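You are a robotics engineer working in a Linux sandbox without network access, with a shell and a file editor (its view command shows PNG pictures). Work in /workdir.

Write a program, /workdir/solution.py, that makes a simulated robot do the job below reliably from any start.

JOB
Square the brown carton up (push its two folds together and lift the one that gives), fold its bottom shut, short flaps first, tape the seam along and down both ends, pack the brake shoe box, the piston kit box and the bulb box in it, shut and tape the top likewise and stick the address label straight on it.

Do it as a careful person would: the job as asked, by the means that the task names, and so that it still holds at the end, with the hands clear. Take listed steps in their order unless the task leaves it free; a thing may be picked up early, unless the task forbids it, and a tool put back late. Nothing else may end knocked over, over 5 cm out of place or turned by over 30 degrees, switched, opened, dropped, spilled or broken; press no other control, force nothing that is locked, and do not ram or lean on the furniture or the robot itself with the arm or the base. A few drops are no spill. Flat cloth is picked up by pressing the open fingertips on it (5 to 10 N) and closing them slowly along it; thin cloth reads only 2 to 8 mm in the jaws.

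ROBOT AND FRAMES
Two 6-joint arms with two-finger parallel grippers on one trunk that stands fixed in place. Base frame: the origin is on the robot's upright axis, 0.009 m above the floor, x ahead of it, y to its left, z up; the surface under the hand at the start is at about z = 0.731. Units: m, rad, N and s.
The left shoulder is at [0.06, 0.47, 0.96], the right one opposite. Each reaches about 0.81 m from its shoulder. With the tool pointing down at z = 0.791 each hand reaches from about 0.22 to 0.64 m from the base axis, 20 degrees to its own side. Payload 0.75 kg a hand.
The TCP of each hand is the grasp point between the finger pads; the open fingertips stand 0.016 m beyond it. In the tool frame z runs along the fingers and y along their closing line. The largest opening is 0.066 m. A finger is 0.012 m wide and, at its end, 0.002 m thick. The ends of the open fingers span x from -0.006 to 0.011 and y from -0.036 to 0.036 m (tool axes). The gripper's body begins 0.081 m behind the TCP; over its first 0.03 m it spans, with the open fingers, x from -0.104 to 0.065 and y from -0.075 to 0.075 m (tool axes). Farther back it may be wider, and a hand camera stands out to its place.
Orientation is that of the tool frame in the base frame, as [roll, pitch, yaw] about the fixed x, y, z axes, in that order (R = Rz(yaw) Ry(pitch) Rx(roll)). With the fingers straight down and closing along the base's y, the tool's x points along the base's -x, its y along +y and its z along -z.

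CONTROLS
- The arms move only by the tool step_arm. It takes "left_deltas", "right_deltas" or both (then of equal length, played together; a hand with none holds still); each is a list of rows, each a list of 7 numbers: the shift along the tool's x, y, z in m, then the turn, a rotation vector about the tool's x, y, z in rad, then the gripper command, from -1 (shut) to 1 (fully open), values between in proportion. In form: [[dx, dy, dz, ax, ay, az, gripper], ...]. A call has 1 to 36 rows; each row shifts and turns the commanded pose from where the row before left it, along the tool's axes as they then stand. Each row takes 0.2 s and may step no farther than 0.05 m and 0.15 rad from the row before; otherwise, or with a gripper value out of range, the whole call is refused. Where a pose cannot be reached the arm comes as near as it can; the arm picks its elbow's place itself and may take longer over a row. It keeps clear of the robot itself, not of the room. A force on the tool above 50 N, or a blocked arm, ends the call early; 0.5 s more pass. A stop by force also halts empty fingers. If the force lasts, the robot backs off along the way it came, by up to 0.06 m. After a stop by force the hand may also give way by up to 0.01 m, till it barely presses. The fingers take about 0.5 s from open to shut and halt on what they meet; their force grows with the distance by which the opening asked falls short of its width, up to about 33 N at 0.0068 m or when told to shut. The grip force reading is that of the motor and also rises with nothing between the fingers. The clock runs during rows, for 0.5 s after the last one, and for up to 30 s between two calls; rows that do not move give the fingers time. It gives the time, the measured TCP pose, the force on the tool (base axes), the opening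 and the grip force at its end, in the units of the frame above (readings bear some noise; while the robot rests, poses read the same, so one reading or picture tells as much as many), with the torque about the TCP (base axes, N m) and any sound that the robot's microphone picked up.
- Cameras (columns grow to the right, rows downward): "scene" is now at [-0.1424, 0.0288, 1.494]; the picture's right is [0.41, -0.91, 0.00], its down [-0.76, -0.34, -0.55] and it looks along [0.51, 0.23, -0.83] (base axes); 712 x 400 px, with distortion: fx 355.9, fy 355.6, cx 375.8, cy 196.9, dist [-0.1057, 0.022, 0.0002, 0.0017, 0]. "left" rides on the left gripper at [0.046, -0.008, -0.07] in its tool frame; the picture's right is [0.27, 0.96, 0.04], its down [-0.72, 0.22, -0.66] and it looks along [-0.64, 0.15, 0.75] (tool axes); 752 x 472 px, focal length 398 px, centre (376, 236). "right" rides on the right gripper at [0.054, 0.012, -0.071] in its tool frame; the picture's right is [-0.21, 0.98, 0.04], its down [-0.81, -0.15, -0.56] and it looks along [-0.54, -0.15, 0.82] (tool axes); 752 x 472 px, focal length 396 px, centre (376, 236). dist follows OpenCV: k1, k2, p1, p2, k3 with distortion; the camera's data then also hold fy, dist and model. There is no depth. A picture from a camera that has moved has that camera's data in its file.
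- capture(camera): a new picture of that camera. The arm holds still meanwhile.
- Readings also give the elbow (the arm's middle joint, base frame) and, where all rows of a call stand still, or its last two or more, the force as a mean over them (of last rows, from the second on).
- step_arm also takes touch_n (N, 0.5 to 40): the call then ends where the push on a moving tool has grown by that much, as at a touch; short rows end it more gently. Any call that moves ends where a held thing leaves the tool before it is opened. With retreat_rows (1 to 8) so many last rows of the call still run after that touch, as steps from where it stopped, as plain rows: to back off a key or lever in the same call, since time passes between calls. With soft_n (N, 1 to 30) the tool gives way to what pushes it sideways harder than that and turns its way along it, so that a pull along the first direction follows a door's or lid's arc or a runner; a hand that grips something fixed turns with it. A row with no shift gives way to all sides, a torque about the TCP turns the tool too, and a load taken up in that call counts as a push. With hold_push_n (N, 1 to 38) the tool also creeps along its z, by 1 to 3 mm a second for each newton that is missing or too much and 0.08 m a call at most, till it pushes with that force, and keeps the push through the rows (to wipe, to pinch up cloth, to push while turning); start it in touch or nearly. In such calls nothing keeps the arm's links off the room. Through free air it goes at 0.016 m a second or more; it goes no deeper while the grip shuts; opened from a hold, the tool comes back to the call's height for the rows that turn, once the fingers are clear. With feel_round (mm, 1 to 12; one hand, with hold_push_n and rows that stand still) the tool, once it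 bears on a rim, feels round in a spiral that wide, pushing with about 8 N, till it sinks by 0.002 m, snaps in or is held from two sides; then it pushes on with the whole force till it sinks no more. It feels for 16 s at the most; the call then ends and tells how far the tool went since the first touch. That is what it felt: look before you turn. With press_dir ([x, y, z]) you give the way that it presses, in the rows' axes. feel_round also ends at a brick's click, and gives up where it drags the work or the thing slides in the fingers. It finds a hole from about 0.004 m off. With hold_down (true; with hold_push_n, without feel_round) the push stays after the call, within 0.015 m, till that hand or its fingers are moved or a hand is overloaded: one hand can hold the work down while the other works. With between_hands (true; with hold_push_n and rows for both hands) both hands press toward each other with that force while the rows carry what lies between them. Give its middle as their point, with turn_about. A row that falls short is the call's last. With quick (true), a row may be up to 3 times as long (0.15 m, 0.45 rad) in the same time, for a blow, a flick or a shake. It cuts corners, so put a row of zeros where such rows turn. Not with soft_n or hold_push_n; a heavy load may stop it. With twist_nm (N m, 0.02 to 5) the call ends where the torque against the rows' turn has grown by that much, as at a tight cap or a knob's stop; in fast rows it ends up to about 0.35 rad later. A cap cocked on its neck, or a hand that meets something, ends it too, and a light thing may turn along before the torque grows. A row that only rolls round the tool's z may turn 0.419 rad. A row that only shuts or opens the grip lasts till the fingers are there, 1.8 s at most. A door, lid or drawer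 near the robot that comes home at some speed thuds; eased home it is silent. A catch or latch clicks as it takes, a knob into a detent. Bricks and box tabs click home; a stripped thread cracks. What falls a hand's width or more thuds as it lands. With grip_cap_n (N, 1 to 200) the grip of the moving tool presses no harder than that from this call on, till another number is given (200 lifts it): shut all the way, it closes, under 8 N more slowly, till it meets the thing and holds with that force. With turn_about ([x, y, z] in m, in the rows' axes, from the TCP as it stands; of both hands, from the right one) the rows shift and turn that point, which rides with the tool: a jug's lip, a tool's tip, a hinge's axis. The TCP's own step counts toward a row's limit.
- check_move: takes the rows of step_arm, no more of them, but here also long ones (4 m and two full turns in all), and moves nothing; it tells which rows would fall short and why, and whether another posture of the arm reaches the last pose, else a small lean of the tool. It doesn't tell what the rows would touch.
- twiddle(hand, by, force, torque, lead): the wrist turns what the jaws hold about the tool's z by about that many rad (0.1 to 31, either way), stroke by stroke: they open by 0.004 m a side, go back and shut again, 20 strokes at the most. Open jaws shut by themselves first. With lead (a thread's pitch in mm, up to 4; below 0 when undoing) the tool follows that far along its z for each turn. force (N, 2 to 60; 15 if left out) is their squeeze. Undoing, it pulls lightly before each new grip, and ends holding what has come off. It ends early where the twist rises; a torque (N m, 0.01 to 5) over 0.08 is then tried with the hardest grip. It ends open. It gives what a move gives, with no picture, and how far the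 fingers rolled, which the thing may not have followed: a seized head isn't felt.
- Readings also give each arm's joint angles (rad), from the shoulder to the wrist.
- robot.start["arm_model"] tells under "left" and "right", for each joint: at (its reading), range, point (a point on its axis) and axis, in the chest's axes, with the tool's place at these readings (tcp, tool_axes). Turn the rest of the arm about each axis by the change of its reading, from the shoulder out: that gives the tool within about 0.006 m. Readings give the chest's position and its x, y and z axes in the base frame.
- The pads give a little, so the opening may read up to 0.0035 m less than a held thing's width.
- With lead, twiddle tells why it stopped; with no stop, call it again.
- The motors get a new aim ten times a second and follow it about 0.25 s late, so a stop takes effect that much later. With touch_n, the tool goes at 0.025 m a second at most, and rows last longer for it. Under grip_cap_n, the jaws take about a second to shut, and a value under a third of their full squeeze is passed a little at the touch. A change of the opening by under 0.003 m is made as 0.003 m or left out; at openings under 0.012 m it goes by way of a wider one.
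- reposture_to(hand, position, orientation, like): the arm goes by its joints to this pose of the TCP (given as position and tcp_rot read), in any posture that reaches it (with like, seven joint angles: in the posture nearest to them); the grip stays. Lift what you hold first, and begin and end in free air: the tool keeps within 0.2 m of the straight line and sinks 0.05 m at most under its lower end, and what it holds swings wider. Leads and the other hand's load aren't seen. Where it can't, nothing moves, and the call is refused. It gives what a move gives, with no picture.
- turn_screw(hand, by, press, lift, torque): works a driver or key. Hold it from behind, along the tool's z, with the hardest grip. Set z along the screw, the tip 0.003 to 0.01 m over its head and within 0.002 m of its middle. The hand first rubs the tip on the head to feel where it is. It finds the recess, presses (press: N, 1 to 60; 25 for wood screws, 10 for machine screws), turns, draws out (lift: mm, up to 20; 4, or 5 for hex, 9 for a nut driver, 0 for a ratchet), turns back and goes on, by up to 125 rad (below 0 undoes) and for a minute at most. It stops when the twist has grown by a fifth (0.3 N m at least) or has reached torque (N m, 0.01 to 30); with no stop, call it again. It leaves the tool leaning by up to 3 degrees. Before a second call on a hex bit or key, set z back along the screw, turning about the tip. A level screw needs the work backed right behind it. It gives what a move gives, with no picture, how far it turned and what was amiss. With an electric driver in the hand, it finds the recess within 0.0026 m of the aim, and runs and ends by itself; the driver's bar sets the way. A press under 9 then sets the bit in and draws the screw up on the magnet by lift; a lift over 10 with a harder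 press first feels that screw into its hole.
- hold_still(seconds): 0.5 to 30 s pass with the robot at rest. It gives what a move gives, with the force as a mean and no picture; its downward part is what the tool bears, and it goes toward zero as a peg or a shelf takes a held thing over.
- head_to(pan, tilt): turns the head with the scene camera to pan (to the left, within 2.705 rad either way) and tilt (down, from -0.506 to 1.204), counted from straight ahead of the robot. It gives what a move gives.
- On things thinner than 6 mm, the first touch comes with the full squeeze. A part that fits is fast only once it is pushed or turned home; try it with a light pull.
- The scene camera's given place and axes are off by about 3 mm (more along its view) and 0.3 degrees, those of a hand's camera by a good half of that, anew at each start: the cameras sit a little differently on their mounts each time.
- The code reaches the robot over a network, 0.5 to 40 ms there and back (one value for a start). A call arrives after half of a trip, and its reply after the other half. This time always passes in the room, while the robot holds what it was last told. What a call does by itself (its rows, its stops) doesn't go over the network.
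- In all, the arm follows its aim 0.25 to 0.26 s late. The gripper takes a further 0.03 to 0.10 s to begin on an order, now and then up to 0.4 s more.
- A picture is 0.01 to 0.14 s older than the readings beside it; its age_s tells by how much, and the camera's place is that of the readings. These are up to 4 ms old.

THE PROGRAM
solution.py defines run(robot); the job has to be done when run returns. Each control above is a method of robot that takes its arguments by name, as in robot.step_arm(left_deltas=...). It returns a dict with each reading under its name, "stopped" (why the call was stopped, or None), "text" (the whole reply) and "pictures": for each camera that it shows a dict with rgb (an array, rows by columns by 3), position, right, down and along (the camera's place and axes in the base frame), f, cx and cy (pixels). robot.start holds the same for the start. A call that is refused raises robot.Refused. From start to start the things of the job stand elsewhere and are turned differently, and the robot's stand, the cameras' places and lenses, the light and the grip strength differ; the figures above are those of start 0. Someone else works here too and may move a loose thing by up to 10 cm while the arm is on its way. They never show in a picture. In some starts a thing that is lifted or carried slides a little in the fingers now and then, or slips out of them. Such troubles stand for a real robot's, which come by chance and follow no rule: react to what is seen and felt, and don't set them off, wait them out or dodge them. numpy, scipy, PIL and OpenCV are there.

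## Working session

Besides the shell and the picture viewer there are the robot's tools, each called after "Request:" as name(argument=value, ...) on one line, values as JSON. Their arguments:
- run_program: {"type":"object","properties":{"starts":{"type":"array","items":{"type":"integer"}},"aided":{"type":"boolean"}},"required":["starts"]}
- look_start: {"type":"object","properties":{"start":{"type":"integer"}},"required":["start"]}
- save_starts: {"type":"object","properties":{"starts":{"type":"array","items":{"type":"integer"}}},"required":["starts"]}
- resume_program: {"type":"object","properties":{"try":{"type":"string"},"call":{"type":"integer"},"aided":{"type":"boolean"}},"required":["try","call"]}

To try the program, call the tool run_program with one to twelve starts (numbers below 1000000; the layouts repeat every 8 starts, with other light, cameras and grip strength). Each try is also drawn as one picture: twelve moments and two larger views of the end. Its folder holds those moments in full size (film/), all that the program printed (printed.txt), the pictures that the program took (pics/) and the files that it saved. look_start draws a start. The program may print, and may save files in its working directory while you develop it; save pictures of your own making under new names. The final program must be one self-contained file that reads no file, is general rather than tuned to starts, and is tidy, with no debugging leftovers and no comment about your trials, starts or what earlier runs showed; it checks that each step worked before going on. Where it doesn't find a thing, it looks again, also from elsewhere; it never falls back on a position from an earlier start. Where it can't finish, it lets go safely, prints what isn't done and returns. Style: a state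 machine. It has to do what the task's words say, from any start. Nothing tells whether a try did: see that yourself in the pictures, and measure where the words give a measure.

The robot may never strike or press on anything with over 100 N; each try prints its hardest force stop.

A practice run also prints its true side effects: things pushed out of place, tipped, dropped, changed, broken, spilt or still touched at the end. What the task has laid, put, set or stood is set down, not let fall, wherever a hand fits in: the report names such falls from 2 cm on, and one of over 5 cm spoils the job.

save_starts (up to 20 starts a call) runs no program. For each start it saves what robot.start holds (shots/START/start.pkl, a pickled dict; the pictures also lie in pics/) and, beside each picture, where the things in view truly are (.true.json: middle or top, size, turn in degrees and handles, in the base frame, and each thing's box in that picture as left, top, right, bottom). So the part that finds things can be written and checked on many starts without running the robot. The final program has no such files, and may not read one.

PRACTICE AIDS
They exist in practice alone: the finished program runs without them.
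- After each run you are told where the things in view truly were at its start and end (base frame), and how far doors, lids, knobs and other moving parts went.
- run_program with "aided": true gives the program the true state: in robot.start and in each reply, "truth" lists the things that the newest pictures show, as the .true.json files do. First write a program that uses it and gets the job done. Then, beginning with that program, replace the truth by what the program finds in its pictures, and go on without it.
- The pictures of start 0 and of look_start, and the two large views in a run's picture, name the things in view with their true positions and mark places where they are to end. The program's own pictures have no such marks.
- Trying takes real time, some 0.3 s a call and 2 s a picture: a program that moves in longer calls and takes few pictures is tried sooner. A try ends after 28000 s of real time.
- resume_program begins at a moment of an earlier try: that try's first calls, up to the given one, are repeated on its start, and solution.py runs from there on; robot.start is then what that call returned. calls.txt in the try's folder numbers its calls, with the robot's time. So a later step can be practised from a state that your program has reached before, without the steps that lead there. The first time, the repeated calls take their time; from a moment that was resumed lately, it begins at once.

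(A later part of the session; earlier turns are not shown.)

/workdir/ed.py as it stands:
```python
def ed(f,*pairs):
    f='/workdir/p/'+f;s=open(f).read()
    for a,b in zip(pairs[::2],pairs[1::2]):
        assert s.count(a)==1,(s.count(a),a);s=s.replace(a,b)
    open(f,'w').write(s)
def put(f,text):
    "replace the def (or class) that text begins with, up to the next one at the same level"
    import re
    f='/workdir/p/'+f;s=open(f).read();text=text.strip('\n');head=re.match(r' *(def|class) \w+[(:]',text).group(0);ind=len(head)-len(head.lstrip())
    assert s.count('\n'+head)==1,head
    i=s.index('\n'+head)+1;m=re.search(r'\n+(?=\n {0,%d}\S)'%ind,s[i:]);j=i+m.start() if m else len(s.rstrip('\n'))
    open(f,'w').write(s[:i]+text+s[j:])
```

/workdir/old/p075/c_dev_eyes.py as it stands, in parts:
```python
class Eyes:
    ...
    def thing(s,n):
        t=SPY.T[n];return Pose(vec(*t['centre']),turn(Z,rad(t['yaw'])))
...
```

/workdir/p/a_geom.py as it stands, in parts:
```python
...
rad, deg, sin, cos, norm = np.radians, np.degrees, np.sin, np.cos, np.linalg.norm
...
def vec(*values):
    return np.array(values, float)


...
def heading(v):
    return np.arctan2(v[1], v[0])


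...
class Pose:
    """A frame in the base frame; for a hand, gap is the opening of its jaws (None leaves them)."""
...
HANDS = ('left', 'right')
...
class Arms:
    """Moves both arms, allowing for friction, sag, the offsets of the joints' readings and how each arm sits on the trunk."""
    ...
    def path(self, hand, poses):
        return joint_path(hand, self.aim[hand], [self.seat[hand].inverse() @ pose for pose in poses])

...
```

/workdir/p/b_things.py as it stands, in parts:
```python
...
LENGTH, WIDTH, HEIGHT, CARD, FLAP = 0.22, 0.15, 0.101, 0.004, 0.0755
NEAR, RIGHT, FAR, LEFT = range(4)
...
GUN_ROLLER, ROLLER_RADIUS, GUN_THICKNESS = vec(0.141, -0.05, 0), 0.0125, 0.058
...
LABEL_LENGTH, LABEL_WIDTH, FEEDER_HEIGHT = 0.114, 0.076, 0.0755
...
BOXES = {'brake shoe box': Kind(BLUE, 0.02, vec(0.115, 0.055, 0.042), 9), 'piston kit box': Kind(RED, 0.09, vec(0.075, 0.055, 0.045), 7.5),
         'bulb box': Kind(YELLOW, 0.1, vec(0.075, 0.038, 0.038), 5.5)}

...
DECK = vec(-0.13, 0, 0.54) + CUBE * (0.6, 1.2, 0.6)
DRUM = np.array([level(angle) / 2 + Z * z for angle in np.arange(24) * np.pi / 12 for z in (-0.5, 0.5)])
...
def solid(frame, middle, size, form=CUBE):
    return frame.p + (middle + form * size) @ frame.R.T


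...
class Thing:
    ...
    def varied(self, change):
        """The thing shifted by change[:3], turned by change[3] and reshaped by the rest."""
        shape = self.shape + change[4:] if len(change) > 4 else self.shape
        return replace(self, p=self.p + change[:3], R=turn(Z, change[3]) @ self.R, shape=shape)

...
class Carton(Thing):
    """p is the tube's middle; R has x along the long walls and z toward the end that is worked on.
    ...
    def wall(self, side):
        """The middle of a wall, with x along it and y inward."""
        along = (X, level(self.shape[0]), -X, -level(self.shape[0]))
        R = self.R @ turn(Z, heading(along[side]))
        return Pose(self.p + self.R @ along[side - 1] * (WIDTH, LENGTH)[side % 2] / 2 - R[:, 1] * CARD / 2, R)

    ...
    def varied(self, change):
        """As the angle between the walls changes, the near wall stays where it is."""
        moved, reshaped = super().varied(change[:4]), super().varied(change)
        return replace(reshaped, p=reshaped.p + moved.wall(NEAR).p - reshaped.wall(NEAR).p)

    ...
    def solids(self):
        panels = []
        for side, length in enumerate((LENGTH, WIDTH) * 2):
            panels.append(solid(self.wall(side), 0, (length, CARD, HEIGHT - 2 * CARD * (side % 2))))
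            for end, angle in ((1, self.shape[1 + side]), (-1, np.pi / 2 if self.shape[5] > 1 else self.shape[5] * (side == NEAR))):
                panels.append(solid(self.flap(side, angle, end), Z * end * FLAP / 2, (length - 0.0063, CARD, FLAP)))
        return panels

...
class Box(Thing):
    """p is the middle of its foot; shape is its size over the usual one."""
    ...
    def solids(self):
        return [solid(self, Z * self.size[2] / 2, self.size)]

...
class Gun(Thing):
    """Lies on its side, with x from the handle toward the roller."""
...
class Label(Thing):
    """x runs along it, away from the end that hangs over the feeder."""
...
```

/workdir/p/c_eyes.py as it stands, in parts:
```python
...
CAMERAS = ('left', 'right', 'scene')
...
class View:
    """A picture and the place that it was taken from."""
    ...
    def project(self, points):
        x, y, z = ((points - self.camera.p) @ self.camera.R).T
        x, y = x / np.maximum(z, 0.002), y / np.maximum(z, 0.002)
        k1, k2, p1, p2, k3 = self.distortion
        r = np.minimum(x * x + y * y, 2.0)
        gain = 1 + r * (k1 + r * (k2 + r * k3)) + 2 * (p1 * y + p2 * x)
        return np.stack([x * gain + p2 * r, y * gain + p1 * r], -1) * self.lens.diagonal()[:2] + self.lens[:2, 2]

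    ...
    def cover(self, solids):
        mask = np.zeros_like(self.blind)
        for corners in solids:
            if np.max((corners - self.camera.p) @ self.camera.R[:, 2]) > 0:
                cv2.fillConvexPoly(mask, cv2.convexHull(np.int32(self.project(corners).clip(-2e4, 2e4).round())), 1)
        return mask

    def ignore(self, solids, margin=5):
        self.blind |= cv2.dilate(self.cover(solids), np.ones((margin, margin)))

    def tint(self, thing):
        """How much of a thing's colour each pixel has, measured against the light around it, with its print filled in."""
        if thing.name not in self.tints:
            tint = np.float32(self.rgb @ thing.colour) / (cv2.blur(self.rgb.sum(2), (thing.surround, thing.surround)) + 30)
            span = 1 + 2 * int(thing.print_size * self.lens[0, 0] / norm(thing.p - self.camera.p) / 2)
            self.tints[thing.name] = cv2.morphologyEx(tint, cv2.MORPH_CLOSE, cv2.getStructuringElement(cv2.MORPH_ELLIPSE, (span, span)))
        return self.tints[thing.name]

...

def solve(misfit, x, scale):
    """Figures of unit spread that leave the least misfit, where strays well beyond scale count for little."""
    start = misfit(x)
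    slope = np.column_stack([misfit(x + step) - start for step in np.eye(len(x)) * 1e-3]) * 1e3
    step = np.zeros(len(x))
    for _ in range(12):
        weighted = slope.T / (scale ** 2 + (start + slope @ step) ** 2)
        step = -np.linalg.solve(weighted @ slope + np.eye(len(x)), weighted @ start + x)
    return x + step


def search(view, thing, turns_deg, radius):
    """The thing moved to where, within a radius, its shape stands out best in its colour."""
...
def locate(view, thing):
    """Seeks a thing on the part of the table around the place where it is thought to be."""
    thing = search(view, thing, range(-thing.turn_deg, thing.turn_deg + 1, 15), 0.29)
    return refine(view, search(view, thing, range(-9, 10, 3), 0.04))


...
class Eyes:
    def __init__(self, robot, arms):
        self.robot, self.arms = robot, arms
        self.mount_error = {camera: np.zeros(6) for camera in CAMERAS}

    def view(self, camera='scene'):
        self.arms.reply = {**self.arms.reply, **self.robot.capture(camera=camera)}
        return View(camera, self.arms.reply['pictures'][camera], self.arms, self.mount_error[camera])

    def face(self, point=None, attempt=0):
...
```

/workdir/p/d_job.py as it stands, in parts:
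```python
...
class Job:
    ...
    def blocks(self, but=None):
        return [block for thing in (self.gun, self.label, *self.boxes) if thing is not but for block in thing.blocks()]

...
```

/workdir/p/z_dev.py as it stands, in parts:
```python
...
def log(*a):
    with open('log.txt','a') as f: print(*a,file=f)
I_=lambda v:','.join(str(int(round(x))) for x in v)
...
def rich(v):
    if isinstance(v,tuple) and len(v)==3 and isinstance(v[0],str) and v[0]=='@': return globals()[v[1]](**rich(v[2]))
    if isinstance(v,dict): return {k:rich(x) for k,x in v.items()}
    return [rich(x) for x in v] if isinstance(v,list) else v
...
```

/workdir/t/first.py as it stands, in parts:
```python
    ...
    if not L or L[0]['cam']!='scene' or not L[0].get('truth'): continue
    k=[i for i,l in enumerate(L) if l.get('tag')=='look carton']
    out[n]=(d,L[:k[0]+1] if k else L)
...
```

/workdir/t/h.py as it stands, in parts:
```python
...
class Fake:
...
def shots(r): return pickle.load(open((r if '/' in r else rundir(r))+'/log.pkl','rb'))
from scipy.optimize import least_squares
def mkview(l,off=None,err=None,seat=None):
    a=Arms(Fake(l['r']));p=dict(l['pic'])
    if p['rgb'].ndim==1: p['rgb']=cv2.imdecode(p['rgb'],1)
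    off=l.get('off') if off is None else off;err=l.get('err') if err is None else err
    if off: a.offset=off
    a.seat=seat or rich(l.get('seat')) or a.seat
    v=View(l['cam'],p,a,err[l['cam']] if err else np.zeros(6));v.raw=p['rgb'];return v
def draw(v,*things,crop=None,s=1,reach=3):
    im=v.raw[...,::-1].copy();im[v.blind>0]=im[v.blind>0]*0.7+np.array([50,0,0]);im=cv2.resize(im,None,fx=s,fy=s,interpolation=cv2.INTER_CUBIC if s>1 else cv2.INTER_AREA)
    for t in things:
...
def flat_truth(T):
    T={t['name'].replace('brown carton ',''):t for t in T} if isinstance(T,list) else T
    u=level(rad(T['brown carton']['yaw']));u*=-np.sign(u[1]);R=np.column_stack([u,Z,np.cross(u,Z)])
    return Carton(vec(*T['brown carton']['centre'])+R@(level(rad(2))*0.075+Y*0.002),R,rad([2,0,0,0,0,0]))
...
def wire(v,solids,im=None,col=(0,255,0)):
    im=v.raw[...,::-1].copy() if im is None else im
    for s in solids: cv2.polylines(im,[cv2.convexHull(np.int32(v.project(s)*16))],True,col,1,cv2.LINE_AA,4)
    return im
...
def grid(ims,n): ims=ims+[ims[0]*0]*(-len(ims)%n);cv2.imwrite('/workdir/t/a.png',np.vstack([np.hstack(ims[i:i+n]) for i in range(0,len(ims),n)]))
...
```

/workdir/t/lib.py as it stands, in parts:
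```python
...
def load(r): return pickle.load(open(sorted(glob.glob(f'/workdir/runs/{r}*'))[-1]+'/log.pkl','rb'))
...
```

```bash
cd /workdir && cat > /tmp/a.py <<'E'
import sys; sys.path.insert(0,'/workdir/t'); from h import *
F=pickle.load(open('/workdir/t/first.pkl','rb'))
rows=[]
for n,(d,L) in sorted(F.items()):
    try:
        v=mkview(L[0]); t=flat_truth([t for l in L[:3] for t in l['truth']])
    except Exception as e: print(n,'err',e); continue
    ins=cv2.erode(v.cover(t.solids()),np.ones((7,7)))>0
    ring=(cv2.dilate(v.cover(t.solids()),np.ones((25,25)))>cv2.dilate(v.cover(t.solids()),np.ones((9,9))))
    ti=v.tint(t)
    rows.append((n%8,np.median(ti[ins]),n,np.median(ti[ring]),np.median(v.rgb[ins],0),np.median(v.rgb[ring],0),v.rgb.reshape(-1,3).mean(0),np.median(v.rgb[300:380,250:500].reshape(-1,3),0)))
for lay in range(8):
    R=sorted([r for r in rows if r[0]==lay],key=lambda r:r[1])
    print('layout',lay,len(R))
    for r in (R[0],R[1],R[len(R)//2],R[-1]): print('  ',r[2],'card %.3f table %.3f'%(r[1],r[3]),I_(r[4]),'|',I_(r[5]),'| mean',I_(r[6]),'| deck',I_(r[7]))
E
python3 /tmp/a.py; sed -n 192,260p p/b_things.py
```

```text
25 err 'brown carton'
layout 0 13
   0 card 0.110 table -0.018 190,162,133 | 170,178,179 | mean 113,112,117 | deck 98,101,110
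   56 card 0.117 table -0.019 182,164,124 | 153,169,163 | mean 111,116,114 | deck 94,102,106
   88 card 0.140 table -0.002 167,142,105 | 142,154,142 | mean 104,105,103 | deck 86,91,92
   32 card 0.183 table 0.019 183,134,102 | 144,134,135 | mean 106,92,99 | deck 87,79,89
layout 1 14
   1 card 0.099 table -0.039 200,188,145 | 135,154,150 | mean 119,127,130 | deck 100,113,121
   73 card 0.115 table -0.011 178,152,123 | 143,149,147 | mean 103,103,108 | deck 91,95,102
   121 card 0.149 table -0.004 166,143,101 | 132,139,133 | mean 95,96,94 | deck 81,86,88
   57 card 0.194 table 0.030 215,173,113 | 189,189,169 | mean 130,122,113 | deck 111,107,104
layout 2 16
   130 card 0.021 table -0.115 165,192,153 | 142,197,201 | mean 95,125,137 | deck 81,113,132
   82 card 0.114 table -0.007 182,156,126 | 155,161,159 | mean 110,109,111 | deck 91,95,101
   10 card 0.142 table 0.013 207,163,133 | 154,149,144 | mean 122,114,117 | deck 110,108,114
   18 card 0.169 table 0.019 196,164,112 | 153,157,144 | mean 115,112,108 | deck 91,93,93
layout 3 14
   75 card 0.108 table -0.017 206,193,145 | 151,172,160 | mean 124,132,129 | deck 108,123,125
   115 card 0.108 table -0.022 184,156,131 | 137,144,147 | mean 111,109,117 | deck 94,97,109
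   91 card 0.136 table 0.001 188,163,121 | 163,171,163 | mean 119,117,117 | deck 96,98,101
   99 card 0.183 table 0.042 245,186,136 | 206,192,180 | mean 145,128,126 | deck 126,115,117
layout 4 14
   28 card 0.095 table -0.032 164,147,120 | 129,139,139 | mean 103,105,113 | deck 93,101,111
   36 card 0.101 table -0.039 170,148,123 | 138,148,153 | mean 100,102,113 | deck 84,91,104
   76 card 0.145 table -0.008 182,157,112 | 174,183,175 | mean 121,121,122 | deck 99,105,109
   20 card 0.185 table 0.037 198,154,108 | 182,173,161 | mean 124,113,111 | deck 110,105,106
layout 5 12
   77 card 0.092 table -0.027 166,158,122 | 139,159,150 | mean 105,113,114 | deck 84,95,99
   109 card 0.120 table -0.010 192,156,131 | 125,126,127 | mean 114,108,116 | deck 105,104,116
   53 card 0.152 table 0.021 179,150,109 | 134,134,123 | mean 112,108,104 | deck 86,88,86
   21 card 0.174 table 0.011 189,150,107 | 133,135,129 | mean 112,107,106 | deck 90,91,94
layout 6 14
   102 card 0.108 table -0.030 158,145,111 | 122,137,134 | mean 92,97,99 | deck 82,93,98
   30 card 0.114 table -0.026 174,155,120 | 124,136,135 | mean 102,105,111 | deck 91,99,108
   38 card 0.137 table -0.024 186,170,118 | 168,190,181 | mean 110,116,116 | deck 96,105,111
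   94 card 0.170 table 0.038 206,156,119 | 173,164,153 | mean 125,111,109 | deck 108,99,100
layout 7 14
   119 card 0.089 table -0.035 156,147,116 | 128,145,143 | mean 103,110,113 | deck 89,100,106
   103 card 0.103 table -0.029 175,156,125 | 160,173,175 | mean 113,116,123 | deck 95,102,113
   111 card 0.144 table -0.002 187,150,117 | 167,163,166 | mean 119,110,118 | deck 104,100,110
   39 card 0.204 table 0.049 180,136,91 | 159,148,136 | mean 117,102,100 | deck 100,93,94

    def blocks(self):
        parts = (-0.088, -0.017, 0.13, 0.022), (0.036, 0.01, 0.106, 0.07), (0.036, 0.01, 0.07, 0.106), (0.11, -0.03, 0.085, 0.065)
        return [solid(self, (x, y, 0), (length, width, GUN_THICKNESS)) for x, y, length, width in parts]

    def on_edge(self):
        """As it stands on its tape roll and the end of its handle."""
        return replace(self, p=self.p + Z * 0.02, R=self.R @ turn(Y, rad(-22)) @ turn(X, rad(-90)))


def swivel(angle):
    return nudge(vec(0, 0, 0, 0, angle, 0), GUN_PIVOT)


@dataclass
class Label(Thing):
    """x runs along it, away from the end that hangs over the feeder."""
    name: str = 'label'
    colour, surround, print_size = BRIGHT, 61, 0.008

    def solids(self):
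        return [solid(self, 0, (LABEL_LENGTH, LABEL_WIDTH, 0))]

    def blocks(self):
        parts = (0.0265, 0.118, 0.12, FEEDER_HEIGHT), (0, LABEL_LENGTH, LABEL_WIDTH, 0.022)
        return [solid(self, (x, 0, -size[2] / 2), size) for x, *size in parts]


class NearLabel(Label):
    """Seen so closely that its size tells its height."""
    spread = (0.02, 0.02, 0.02, 0.2)


class LaidLabel(Label):
    colour = WHITE
```

```bash
cd /workdir && cat > /tmp/a.py <<'E'
import sys; sys.path.insert(0,'/workdir/t'); from h import *
ims=[]
for d in ('169_start130','168_start138','168_start131'):
    for c in ('scene','left','right'):
        ims.append(cv2.resize(cv2.imread(f'/workdir/runs/{d}/pics/000_{c}.png'),(400,240),interpolation=cv2.INTER_AREA))
grid(ims,3)
E
python3 /tmp/a.py; grep -n "^PARK\|^VIEWPOINTS" -A2 p/d_job.py; grep -n "paleness\|\.tint(\|\.rgb" p/d_job.py
```

```text
3:PARK = {hand: Pose(vec(0.33, -0.35 * SIDE[hand], 1.12), axes(-Z, -X)) for hand in HANDS}
4:VIEWPOINTS = ((0, 55, 0, 0.36), (-35, 55, 10, 0.3), (-30, 65, 80, 0.3), (0, 75, 130, 0.3), (20, 60, 60, 0.22), (35, 55, -10, 0.3),
5-              (30, 65, -80, 0.3), (0, 75, -130, 0.3), (-20, 60, -60, 0.22))
6-STAND_PLACE = ((0.395, 0.021), (-0.115, 0.03), (rad(-59), 0.05))
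```

View /workdir/t/a.png

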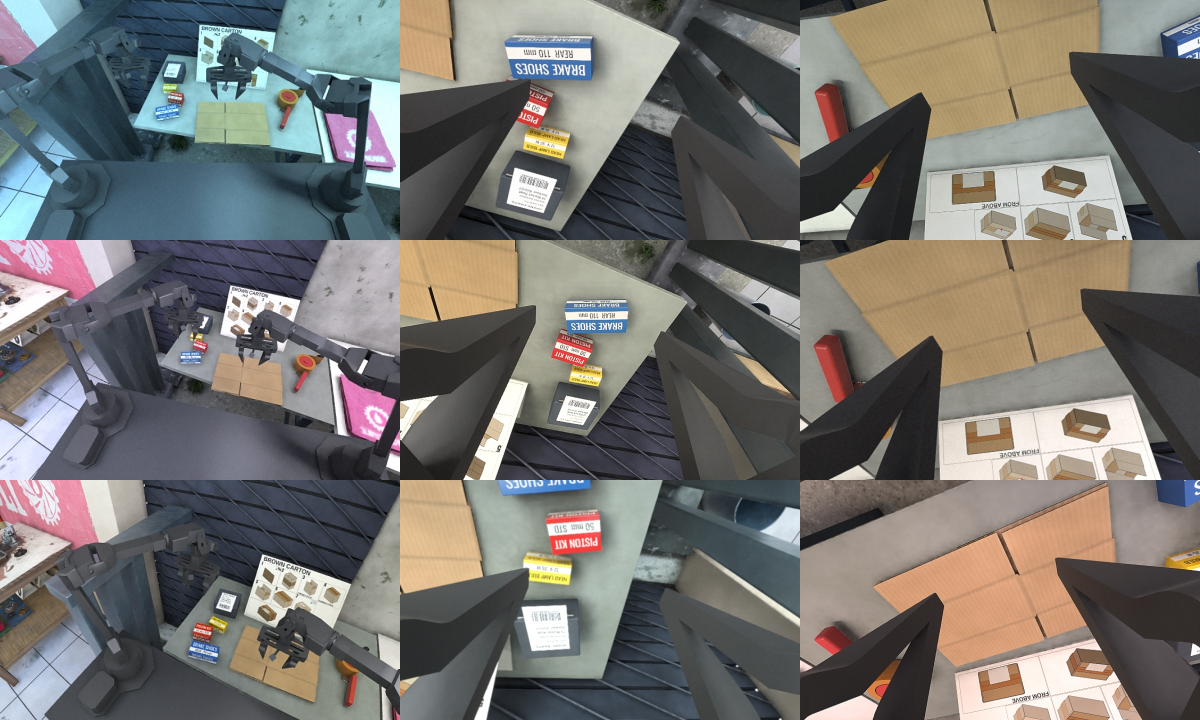

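```bash
cd /workdir && cat > /tmp/a.py <<'E'
import sys; sys.path.insert(0,'/workdir/t'); from h import *
F=pickle.load(open('/workdir/t/first.pkl','rb'))
def chroma(px):
    px=px.reshape(-1,3)+1; return np.median(np.log(px[:,[0,2]]/px[:,[1]]),0)
def own(l,v):
    a=Arms(Fake(l['r']))
    if l.get('off'): a.offset=l['off']
    a.seat=rich(l.get('seat')) or a.seat
    return v.cover(a.solids(v.name)[:2] if v.name in HANDS else [DECK])>0
S={'scene':[],'hand':[]}
for n,(d,L) in sorted(F.items()):
    try: t=flat_truth([t for l in L[:3] for t in l['truth']])
    except Exception as e: continue
    for cam in CAMERAS:
        ls=[l for l in L if l['cam']==cam]
        if not ls: continue
        v=mkview(ls[0]); o=own(ls[0],v)
        k=1 if cam=='scene' else 5
        cov=v.cover(t.solids())
        ins=(cv2.erode(cov,np.ones((7*k,7*k)))>0)&(v.blind==0)
        ring=(cv2.dilate(cov,np.ones((25*k,25*k)))>cv2.dilate(cov,np.ones((9*k,9*k))))&(v.blind==0)
        if ins.sum()<100: continue
        S['scene' if cam=='scene' else 'hand'].append([n,*chroma(v.rgb[o]),*chroma(v.rgb[ins]),*chroma(v.rgb[ring]),*chroma(v.rgb)])
np.set_printoptions(precision=3,suppress=True,linewidth=150)
for k,A in S.items():
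    A=np.array(A);print(k,len(A),'own, card, table, all: mean',A[:,1:].mean(0),'sd',A[:,1:].std(0))
    print(' card-own sd',(A[:,3:5]-A[:,1:3]).std(0),'table-own sd',(A[:,5:7]-A[:,1:3]).std(0),'card-all',(A[:,3:5]-A[:,7:9]).std(0),'table-all',(A[:,5:7]-A[:,7:9]).std(0))
    e=norm(A[:,1:3]-A[:,1:3].mean(0),axis=1);print(A[np.argsort(-e)[:5]])
L=shots('166_start90')
for cam in CAMERAS:
    C=np.array([chroma((v:=mkview(l)).rgb[own(l,v)]) for l in L if l['cam']==cam]);print(cam,len(C),C.mean(0),C.std(0),C.min(0),C.max(0))
E
python3 /tmp/a.py
```

```text
scene 111 own, card, table, all: mean [-0.032  0.041  0.166 -0.291 -0.042 -0.044 -0.029  0.03 ] sd [0.062 0.046 0.064 0.057 0.06  0.045 0.061 0.046]
 card-own sd [0.018 0.039] table-own sd [0.008 0.011] card-all [0.017 0.039] table-all [0.007 0.012]
[[130.     -0.339   0.144  -0.147  -0.219  -0.336   0.049  -0.336   0.135]
 [ 32.      0.094   0.108   0.309  -0.277   0.066   0.007   0.094   0.1  ]
 [112.     -0.119  -0.051   0.089  -0.368  -0.13   -0.147  -0.115  -0.055]
 [ 39.      0.083   0.009   0.283  -0.391   0.069  -0.086   0.083  -0.001]
 [ 99.      0.085   0.018   0.272  -0.312   0.07   -0.061   0.082   0.005]]
hand 221 own, card, table, all: mean [ 0.01  -0.018  0.176 -0.301 -0.031 -0.047  0.011 -0.049] sd [0.05  0.046 0.05  0.059 0.049 0.045 0.048 0.045]
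 card-own sd [0.018 0.038] table-own sd [0.015 0.014] card-all [0.017 0.038] table-all [0.014 0.005]
[[113.      0.205  -0.038   0.334  -0.332   0.118  -0.055   0.216  -0.062]
 [ 72.      0.143  -0.135   0.312  -0.438   0.099  -0.156   0.13   -0.155]
 [ 26.     -0.12    0.014   0.04   -0.252  -0.143  -0.019  -0.116  -0.014]
 [ 34.     -0.12   -0.005   0.042  -0.281  -0.163  -0.029  -0.117  -0.033]
 [ 87.     -0.097  -0.075   0.074  -0.338  -0.124  -0.107  -0.087  -0.104]]
left 30 [ 0.112 -0.001] [0.045 0.037] [ 0.059 -0.05 ] [0.179 0.051]
right 13 [0.078 0.004] [0.013 0.009] [ 0.057 -0.01 ] [0.098 0.021]
scene 84 [-0.116  0.002] [0. 0.] [-0.117  0.001] [-0.116  0.002]
```

```bash
cd /workdir && ls p && cat p/*dev*.py | head -120; grep -n "shows_inside\|label_hangs" -B6 -A6 p/d_job.py
```

```text
a_geom.py
b_things.py
c_eyes.py
d_job.py
z_dev.py
import pickle, base64, traceback, time, zlib
np.set_printoptions(precision=4,suppress=True,linewidth=200)
DEVOFF={0:[[0.32,0,-0.45,-0.54,1.11,-2.83],[-1.31,-0.1,-0.1,3.11,0.6,-1.52]],3:[[0.56,-0.14,0.57,-0.97,-1.76,-2.38],[0.9,-0.33,0.94,-0.86,-3.14,3.08]]}
def log(*a):
    with open('log.txt','a') as f: print(*a,file=f)
I_=lambda v:','.join(str(int(round(x))) for x in v)
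class Spy:
    def __init__(s,robot): s.r=robot;s.start=robot.start;s.Refused=robot.Refused;s.n=DEV['call'];s.shots=[];s.T={};s.seen={};s.moved=set();s.saves=[];s.trace=[];s.job=None;s.snd=[]
    def __getattr__(s,name):
        def f(**k):
            r=getattr(s.r,name)(**k);s.n+=1
            if name=='capture':
                a=s.job.arms;p=dict(r['pictures'][k['camera']]);p['rgb']=cv2.imencode('.png',p['rgb'])[1].ravel()
                s.shots.append(dict(cam=k['camera'],tag=s.job.state,pic=p,off=dict(a.offset),seat=plain(a.seat),err=dict(s.job.eyes.mount_error),job=plain({k:v for k,v in s.job.__dict__.items() if k not in('arms','eyes')}),r={k:v for k,v in {**a.reply,**r}.items() if k not in('pictures','truth')},truth=r.get('truth'),n=s.n))
                s.seen={t['name'].replace('brown carton ',''):t for t in r.get('truth') or []};s.T.update(s.seen)
            else:
                s.moved|={h for h in HANDS if h+'_deltas' in k}
                s.trace.append((s.n,s.job.state,{h:(s.job.arms.aim[h]-s.job.arms.offset[h],s.job.arms.command(h),s.job.arms.lead[h],0,h+'_deltas' in k) for h in HANDS},{k:v for k,v in r.items() if k not in('pictures','truth')}))
                if r.get('stopped'): log('  STOP',s.n,r['stopped'])
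                s.snd+=[l[7:] for l in r['text'].split('\n') if l.startswith('heard')]
                ex=[l for l in r['text'].split('\n') if not any(k in l for k in('time_s','_position','tcp_rot','_force','mean force','torque:','gripper_w','joint angles','elbow:','chest','head pan','joints allow','stops so','stopped in','heard'))]
                if ex and name!='check_move': log('  note',s.n,ex)
            return r
        return f
def note(tag='',cam='scene',*more):
    a=SPY.job.arms;T=SPY.seen if cam=='' else {}
    if cam and DEV['pics']: SPY.capture(camera=cam);SPY.shots[-1]['tag']=tag;T=SPY.seen
    log(' ',f'[{len(SPY.shots)-1}]' if cam is not None else '',tag,*[f"{h[0]}({I_(a.pose(h).p*1000)}) lag({I_(a.lag(h)*1000)}) F({I_(a.reply[h+'_force'])}) w{a.width(h)*1000:.0f}" for h in HANDS if h in SPY.moved],'|',
        *['sq%.0f'%(180-t['now'] if 'back' in n else t['now']) for n,t in T.items() if 'wall' in n][:1],*sorted(f"{''.join(w[0] for w in n.split()[1::-1])}{t['now']:.0f}" for n,t in T.items() if 'flap' in n and abs(t['now'])>1.5 and not(SPY.job.upright and 'bottom' in n and t['now']>88)),
        *[f"{n[:3]}({I_(vec(*T[n]['centre'])*1000)}){T[n].get('yaw',0):.0f}/{T[n].get('tilt','')}" for n in DEV['watch'] if n in T],*pivot(T),*SPY.snd,*more);SPY.moved=set();SPY.snd=[]
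def pivot(T):
    a=SPY.job.arms;t=T.get('red tape gun')
    if t and a.load['right'][1]:
        h=(a.pose('right')@GUN_GRIP.inverse()).R.T@(vec(*t['centre'])-vec(*t['handles'][0]));yield 'droop%.0f'%deg(np.arctan2(-h[2],h[0]))
def seen(g,f,share,*more):
    SPY.shots[-1].update(guess=plain(g),found=plain(f),tag='look '+f.name)
    note(f"look {f.name[:5]}({I_([*f.p*1000,deg(heading(f.R[:,0]))])}) by({I_([*(f.p-g.p)[:2]*1000,deg(wrap(heading(f.R[:,0])-heading(g.R[:,0])))])}) {I_(deg(np.ravel(f.shape)))} {share:.2f}",'',*more)
TAPE=[]
def gunrel(job):
    SPY.capture(camera='scene');SPY.shots.pop();T=SPY.seen;t=T.get('red tape gun');R=job.carton.lid().R
    if not t or 'brown carton' not in T: return ''
    c=vec(*T['brown carton']['centre']);g=job.arms.pose('right')@GUN_GRIP.inverse()
    return f"c{np.round((c-job.carton.p)@R*1000,1)} g{np.round((vec(*t['centre'])-c)@R*1000,1)} h{np.round((vec(*t['handles'][0])-c)@R*1000,1)} tq{job.arms.reply['right_wrist_torque']@R[:,1]:.2f}"
def trueroller(job):
    if 'roller' not in DEV['watch']: return ''
    SPY.capture(camera='scene');SPY.shots.pop();t=SPY.seen.get('red tape gun');L=job.carton.lid();C=SPY.T['brown carton']
    if not t: return '[?]'
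    ends=[vec(*x['centre']) for n,x in SPY.seen.items() if n in [f"{e} {'top' if job.upright else 'bottom'} flap" for e in('left','right')]]
    if len(ends)==2: d=(ends[0]-ends[1])*(1,1,0);SPY.L=Pose((ends[0]+ends[1])/2+Z*.0055,turn(Z,heading(d*np.sign(d[0]))))
    L=getattr(SPY,'__dict__').get('L',L).inverse();c,h=(L.at(*p) for p in (t['centre'],t['handles'][0]));y=c[1]+(c-h)[1]*1.6;sw=deg((c-h)[1]/.088)
    c,h=complex(*c[::2]),complex(*h[::2]);k=(c-h)/complex(.088,.017);r=c+k/abs(k)*complex(.141,-.05)
    return f"[{r.real*1e3:.0f},{y*1e3:.0f},{r.imag*1e3:.0f} s{sw:.0f} yaw{deg(np.arcsin(job.held_gun().R[0,2])):.0f} w{job.arms.width('right')*1e4:.0f} F{I_(job.arms.reply['right_force']@job.carton.lid().R)}]\n"
def inhand(job):
    if 'roller' not in DEV['watch']: return ''
    SPY.capture(camera='right');SPY.shots.pop();t=SPY.seen.get('red tape gun')
    if not t: SPY.capture(camera='scene');SPY.shots.pop();t=SPY.seen.get('red tape gun')
    if not t: return '[?]'
    L=job.arms.pose('right').inverse();c,h=(L.at(*p) for p in (t['centre'],t['handles'][0]));d=c-h;a=np.arctan2(d[2],d[0]);k=-complex(c[0],c[2])*np.exp(-1j*a)
    return f"c{I_(c*1000)} h{I_(h*1000)} droop{deg(a):.0f} tcp({k.real*1e3:.1f},{-k.imag*1e3:.1f}) w{job.arms.width('right')*1e3:.1f}"
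def checkpoint(job):
    if TAPE: log('  roll',*TAPE);TAPE.clear()
    d={k:v for k,v in job.__dict__.items() if k not in('arms','eyes')}
    SPY.saves.append((job.state,SPY.n,pickle.dumps((plain(d),plain({k:v for k,v in job.arms.__dict__.items() if k not in('robot','reply')}),plain({k:v for k,v in job.eyes.__dict__.items() if k not in('robot','arms')}),SPY.T)),{k:v for k,v in job.arms.reply.items() if k!='pictures'}))
    log(f"== {len(SPY.saves)-1} {job.state} call {SPY.n} t={job.arms.reply['time_s']:.0f}")
    if len(SPY.saves)>DEV['count'] or sum(job.troubles.values())>DEV['troubles'] or (len(SPY.saves)>1 and job.state==DEV['stop']): raise KeyboardInterrupt
def plain(v):
    if hasattr(v,'__dataclass_fields__'): return ('@',type(v).__name__,plain(v.__dict__))
    if isinstance(v,dict): return {k:plain(x) for k,x in v.items()}
    return [plain(x) for x in v] if isinstance(v,list) else v
def rich(v):
    if isinstance(v,tuple) and len(v)==3 and isinstance(v[0],str) and v[0]=='@': return globals()[v[1]](**rich(v[2]))
    if isinstance(v,dict): return {k:rich(x) for k,x in v.items()}
    return [rich(x) for x in v] if isinstance(v,list) else v
def run(robot):
    global SPY
    SPY=Spy(robot);job=SPY.job=Job(SPY)
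    if DEV['saved']:
        a,b,c,SPY.T=pickle.loads(base64.b64decode(DEV['saved']));job.__dict__.update(rich(a));job.arms.__dict__.update(rich(b));job.eyes.__dict__.update(rich(c))
    if DEV['state']: job.state=DEV['state']
    job.troubles=Counter()
    job.box_tries=Counter(job.box_tries);job.arms.sounds=Counter(job.arms.sounds)
    try: job.run()
    except KeyboardInterrupt: pass
    except Exception: log(traceback.format_exc()[-700:]);print('EXCEPTION')
    pickle.dump(SPY.shots,open('log.pkl','wb'));pickle.dump((SPY.saves,SPY.trace),open('saves.pkl','wb'))
923-        move(0, CROSSING, 18)
924-        arms.line(left=outside)
925-        arms.swing(left=PARK['left'])
926-        return 'check_box'
927-
928-    def check_box(self):
929:        if shows_inside(self.eyes.view(), self.look(), self.boxes[0]):
930-            del self.boxes[0]
931-        if self.boxes:
932-            return 'pick_box'
933-        self.steps_done = 3
934-        return 'shift'
935-
--
976-        def left(angle_deg, gap=0.0):
977-            return fingertips(field.at(LABEL_LENGTH / 2 - 0.1 * cos(rad(angle_deg)), 0, 0.005 + 0.1 * sin(rad(angle_deg))), R, gap, x=0)
978-
979-        arms.swing(left=left(35).moved(Z * 0.04))
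980-        self.eyes.confirm(self.carton)
981-        arms.line(0.01, left=left(35).moved(Z * 0.01))
982:        require(label_hangs(self.eyes.view(), field), 'the label is not in the jaws')
983-        arms.sweep(lambda s: {'left': left(35 * (1 - s))}, 15)
984-        arms.swing(right=[on_label(field, 0.03, 0.1), on_label(field, -0.05)])
985-        arms.line(right=on_label(field, 0.03, 0.012))
986-        arms.line(0.005, right=arms.pressing('right', on_label(field, 0.03), -Z * 14), rest=2)
987-        arms.jaws('left', 0.008)
988-        arms.line(0.003, left=left(0, 0.008).moved(-u * 0.03 + Z * 0.004))
```

```bash
cd /workdir && cat > /tmp/e.py <<'E'
from ed import *
ed('c_eyes.py',
"""        self.mount_error = {camera: np.zeros(6) for camera in CAMERAS}

    def view(self, camera='scene'):
        self.arms.reply = {**self.arms.reply, **self.robot.capture(camera=camera)}
        return View(camera, self.arms.reply['pictures'][camera], self.arms, self.mount_error[camera])
""",
"""        self.mount_error, self.casts = {camera: np.zeros(6) for camera in CAMERAS}, {}

    def view(self, camera='scene'):
        \"\"\"A new picture, rid of the colour cast that was found in the camera's first one.\"\"\"
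        self.arms.reply = {**self.arms.reply, **self.robot.capture(camera=camera)}
        picture = self.arms.reply['pictures'][camera]
        if camera not in self.casts:
            self.casts[camera] = colour_cast(picture['rgb'])
        return View(camera, {**picture, 'rgb': picture['rgb'] / self.casts[camera]}, self.arms, self.mount_error[camera])
""",
"""def solve(misfit, x, scale):""",
"""def colour_cast(rgb):
    \"\"\"A camera's gains for red, green and blue, from a picture in which most things are grey.\"\"\"
    pixels = np.reshape(rgb, (-1, 3)) + 1.0
    return np.median(pixels / pixels.mean(1, keepdims=True), axis=0)


def solve(misfit, x, scale):""")
s=open('t/h.py').read()
s=s.replace("def mkview(l,off=None,err=None,seat=None):","def casts(L):\n    return {c:colour_cast(cv2.imdecode([l for l in L if l['cam']==c][0]['pic']['rgb'],1)) for c in {l['cam'] for l in L}}\ndef mkview(l,off=None,err=None,seat=None,cast=None):")
s=s.replace("    off=l.get('off') if off","    raw=p['rgb']\n    if cast: p['rgb']=raw/cast[l['cam']];raw=np.uint8(p['rgb'].clip(0,255))\n    off=l.get('off') if off").replace("v.raw=p['rgb'];return v","v.raw=raw;return v")
open('t/h.py','w').write(s)
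E
python3 - < /tmp/e.py; nproc; cat > t/wb.py <<'E'
# survey pictures of all starts with and without the colour balance
import os; os.environ['OMP_NUM_THREADS']=os.environ['OPENBLAS_NUM_THREADS']='1'
import sys; sys.path.insert(0,'/workdir/t'); from h import *
from multiprocessing import Pool
cv2.setNumThreads(1)
F=pickle.load(open('/workdir/t/first.pkl','rb'))
def job(n):
    d,L=F[n]; T={t['name'].replace('brown carton ',''):t for l in L[::-1] for t in l['truth'] or []}
    try: t=flat_truth([t for l in L[:3] for t in l['truth']])
    except Exception: return None
    out=[]
    for cast in (None,casts(L)):
        v=mkview(L[0],cast=cast)
        c,share=locate(v,Carton(vec(0.42,-0.08,0.745),np.column_stack([-Y,Z,-X]),rad([2,0,0,0,0,0])))
        r=[share,norm((c.p-t.p)[:2])*1000]
        middle,masks=vec(*t.p[:2],t.wall(NEAR).p[2]-CARD/2),t.solids()
        for g in (Gun(middle+vec(0.03,-0.35,GUN_THICKNESS/2),np.eye(3)),*[Box(middle+vec(0.05,0.3,0),np.eye(3),1.0,name) for name in BOXES],Label(middle+vec(0.2,0.33,FEEDER_HEIGHT),np.eye(3))):
            v=mkview(L[0],cast=cast);v.ignore(masks,3)
            f,share=locate(v,g);masks=masks+f.blocks()
            k=[x for name,x in T.items() if g.name in name and 'centre' in x]
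            r+=[share,min([norm((f.p-x['centre'])[:2])*1000 for x in k] or [np.nan])]
        out.append(r)
    return n,out
with Pool(4) as p: R=[r for r in p.map(job,sorted(F)) if r]
N=np.array([r[0] for r in R]);A=np.array([r[1] for r in R])
for i,name in enumerate(['carton','gun',*BOXES,'label']):
    for k in (0,1):
        s,e=A[:,k,2*i],A[:,k,2*i+1];o=np.argsort(s)[:4];w=np.argsort(-np.nan_to_num(e))[:3]
        print(name[:6],k,'share med %.2f'%np.median(s),*['%d:%.2f'%(N[j],s[j]) for j in o],'| err med %.1f'%np.nanmedian(e),*['%d:%.0f'%(N[j],e[j]) for j in w])
E
time python3 t/wb.py
```

```text
2
Still running in the background as job /tmp/bash_jobs.1000/157bf7ed07a4 (pid 32717).
```

```bash
cat /tmp/bash_jobs.1000/157bf7ed07a4/stdout /tmp/bash_jobs.1000/157bf7ed07a4/stderr
```

```text
2
carton 0 share med 0.99 130:0.16 61:0.85 97:0.87 81:0.87 | err med 4.4 130:257 10:12 3:12
carton 1 share med 0.99 61:0.85 101:0.85 81:0.87 97:0.87 | err med 4.5 10:12 3:11 35:11
gun 0 share med 0.95 78:0.78 126:0.78 27:0.79 107:0.79 | err med 5.6 1:14 116:13 52:13
gun 1 share med 0.95 56:0.56 67:0.76 78:0.78 126:0.78 | err med 5.5 56:79 1:14 116:13
brake  0 share med 0.95 75:0.91 99:0.92 38:0.93 2038:0.93 | err med 4.6 61:14 110:12 1:12
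brake  1 share med 0.95 75:0.91 99:0.92 130:0.92 38:0.92 | err med 4.7 61:14 110:12 35:12
piston 0 share med 0.98 51:0.95 75:0.95 91:0.96 99:0.96 | err med 4.7 35:12 1:11 52:11
piston 1 share med 0.98 51:0.95 75:0.95 91:0.96 99:0.96 | err med 4.6 35:12 1:11 52:11
bulb b 0 share med 0.96 109:0.82 2:0.94 46:0.94 16:0.95 | err med 5.1 109:270 16:12 35:12
bulb b 1 share med 0.96 2:0.94 43:0.94 46:0.94 2038:0.95 | err med 5.0 35:12 16:12 10:11
label 0 share med 1.00 61:0.89 0:1.00 2:1.00 1:1.00 | err med 5.6 52:16 92:15 10:15
label 1 share med 1.00 61:0.89 0:1.00 2:1.00 1:1.00 | err med 5.6 52:16 92:15 10:15

real	11m14.205s
user	21m42.809s
sys	0m3.731s
```

```bash
cd /workdir && cat > /tmp/a.py <<'E'
import sys; sys.path.insert(0,'/workdir/t'); from h import *
F=pickle.load(open('/workdir/t/first.pkl','rb'))
ims=[]
for n,bal,name in ((56,1,'tape gun'),(109,0,'bulb box')):
    d,L=F[n];t=flat_truth([t for l in L[:3] for t in l['truth']]);cast=casts(L) if bal else None
    middle,masks=vec(*t.p[:2],t.wall(NEAR).p[2]-CARD/2),t.solids()
    for g in (Gun(middle+vec(0.03,-0.35,GUN_THICKNESS/2),np.eye(3)),*[Box(middle+vec(0.05,0.3,0),np.eye(3),1.0,k) for k in BOXES]):
        v=mkview(L[0],cast=cast);v.ignore(masks,3)
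        f,share=locate(v,g);masks=masks+f.blocks()
        if g.name==name: break
    s=search(v,g,range(-g.turn_deg,g.turn_deg+1,15),0.29)
    c=v.project(f.p)
    im=wire(v,s.solids(),col=(0,0,255));im=wire(v,f.solids(),im)
    ti=np.uint8(np.clip(v.tint(f),0,0.16)/0.16*255)[...,None].repeat(3,2);ti[v.blind>0]=(80,0,0)
    ims+=[cut(im,c,250,160,2.4),cut(ti,c,250,160,2.4)]
grid(ims,2)
E
python3 /tmp/a.py
```

```text
(no output)
```

View /workdir/t/a.png

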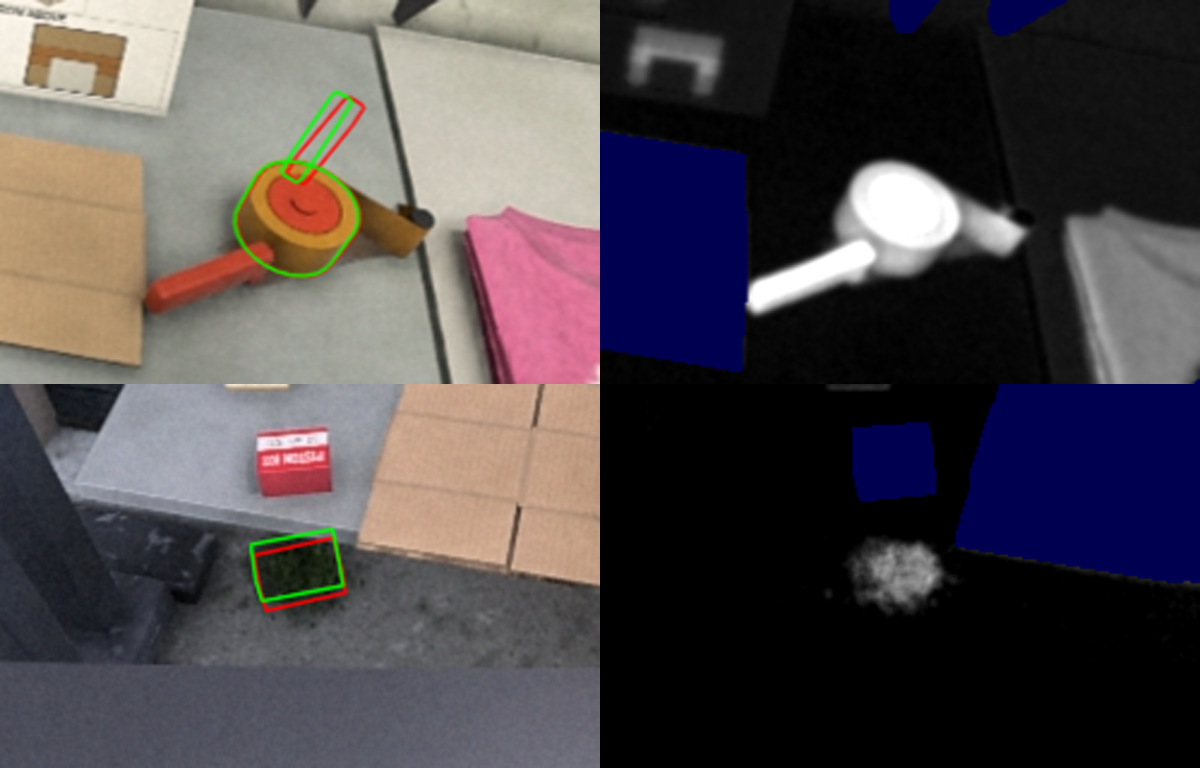

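```bash
cd /workdir && cat > t/mg.py <<'E'
# margins of the colour search: contrast at the true place over the best elsewhere
import os; os.environ['OMP_NUM_THREADS']=os.environ['OPENBLAS_NUM_THREADS']='1'
import sys; sys.path.insert(0,'/workdir/t'); from h import *
from multiprocessing import Pool
cv2.setNumThreads(1)
F=pickle.load(open('/workdir/t/first.pkl','rb'))
def maps(view,thing,turns,dark):
    seen=np.float32(1-view.blind); tint=np.clip(view.tint(thing),0,0.16)*seen
    if dark: tint=tint*np.minimum(view.rgb.sum(2)/dark,1)
    zone=cv2.erode(view.cover([solid(Pose(thing.p,np.eye(3)),0,(.58,.58,0),DRUM)]),None)
    X0,Y0,W,H=cv2.boundingRect(cv2.dilate(zone,np.ones((101,101))));sl=np.s_[Y0:Y0+H,X0:X0+W]
    for a in turns:
        turned=thing.varied(vec(0,0,0,rad(a)));inside=view.cover(turned.solids());whole=cv2.dilate(inside,np.ones((11,11)))
        x,y,w,h=cv2.boundingRect(whole);means=[]
        for part,unseen in ((inside,0),(whole-inside,0.08)):
            kernel=np.float32(part[y:y+h,x:x+w])/part.sum()
            total,share=(cv2.filter2D(im[sl],-1,kernel,borderType=cv2.BORDER_CONSTANT) for im in (tint,seen))
            means.append((total+unseen*.2*(1-share))/(.2+.8*share))
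        c=np.full(zone.shape,-1.0);c[sl]=means[0]-means[1]
        yield a,np.where(zone,c,-1)
def job(n):
    d,L=F[n]; k=[l for l in L if l['tag']=='look carton']
    if not k: return None
    J=rich(k[0]['job']);l=[l for l in L if l['tag'].startswith('look')][0];cast=casts(L)
    t=J['carton'];middle,masks=vec(*t.p[:2],t.wall(NEAR).p[2]-CARD/2),t.solids();r=[]
    v=mkview(l,cast=cast);v.ignore(masks,3)
    g=Gun(middle+vec(0.03,-0.35,GUN_THICKNESS/2),np.eye(3));true=deg(heading(J['gun'].R[:,0]))
    M={a:c.max() for a,c in maps(v,g,range(-180,180,5),0)}
    for step in (15,10,5):
        near=lambda a:abs((a-true+180)%360-180)<25
        r.append(max(c for a,c in M.items() if a%step==0 and near(a))/max(c for a,c in M.items() if a%step==0 and not near(a)))
    v.ignore(J['gun'].blocks(),3)
    for b in J['boxes']:
        g=Box(middle+vec(0.05,0.3,0),np.eye(3),1.0,b.name);at=cv2.dilate(v.cover(b.solids()),np.ones((15,15)))>0
        for dark in (0,200):
            C=np.max([c for a,c in maps(v,g,range(-90,90,15),dark)],0);r.append(C[at].max()/max(1e-3,C[~at].max()))
        v.ignore(b.blocks(),3)
    return n,r
def safe(n):
    try: return job(n)
    except Exception as e: print(n,repr(e))
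with Pool(2) as p: R=[r for r in p.map(safe,sorted(F)) if r]
N=np.array([r[0] for r in R]);A=np.array([r[1] for r in R]);print(len(N))
for i,name in enumerate(['gun15','gun10','gun5',*[f'{b[:6]}{d}' for b in BOXES for d in (0,200)]]):
    print(name,'med %.2f'%np.median(A[:,i]),*['%d:%.2f'%(N[j],A[j,i]) for j in np.argsort(A[:,i])[:6]])
E
time python3 t/mg.py
```

```text
103
gun15 med 1.19 56:0.97 24:1.00 32:1.03 88:1.04 51:1.05 72:1.06
gun10 med 1.23 108:1.04 20:1.05 84:1.07 68:1.10 92:1.10 12:1.10
gun5 med 1.23 38:1.11 70:1.13 126:1.14 20:1.14 102:1.14 62:1.15
brake 0 med 3.33 99:0.21 43:2.07 44:2.25 36:2.29 66:2.35 58:2.35
brake 200 med 4.25 99:0.21 93:2.68 58:2.79 66:2.97 71:3.02 43:3.04
piston0 med 15.07 126:4.34 75:4.38 70:4.67 102:4.76 57:5.32 78:5.40
piston200 med 20.16 126:4.34 75:4.38 70:4.67 102:4.76 57:5.32 78:5.40
bulb b0 med 2.12 37:1.10 77:1.12 109:1.12 101:1.15 69:1.16 29:1.25
bulb b200 med 6.55 75:1.69 99:1.95 91:1.99 51:2.18 19:2.37 83:2.47
real	2m24.657s
user	4m23.678s
sys	0m3.520s
```

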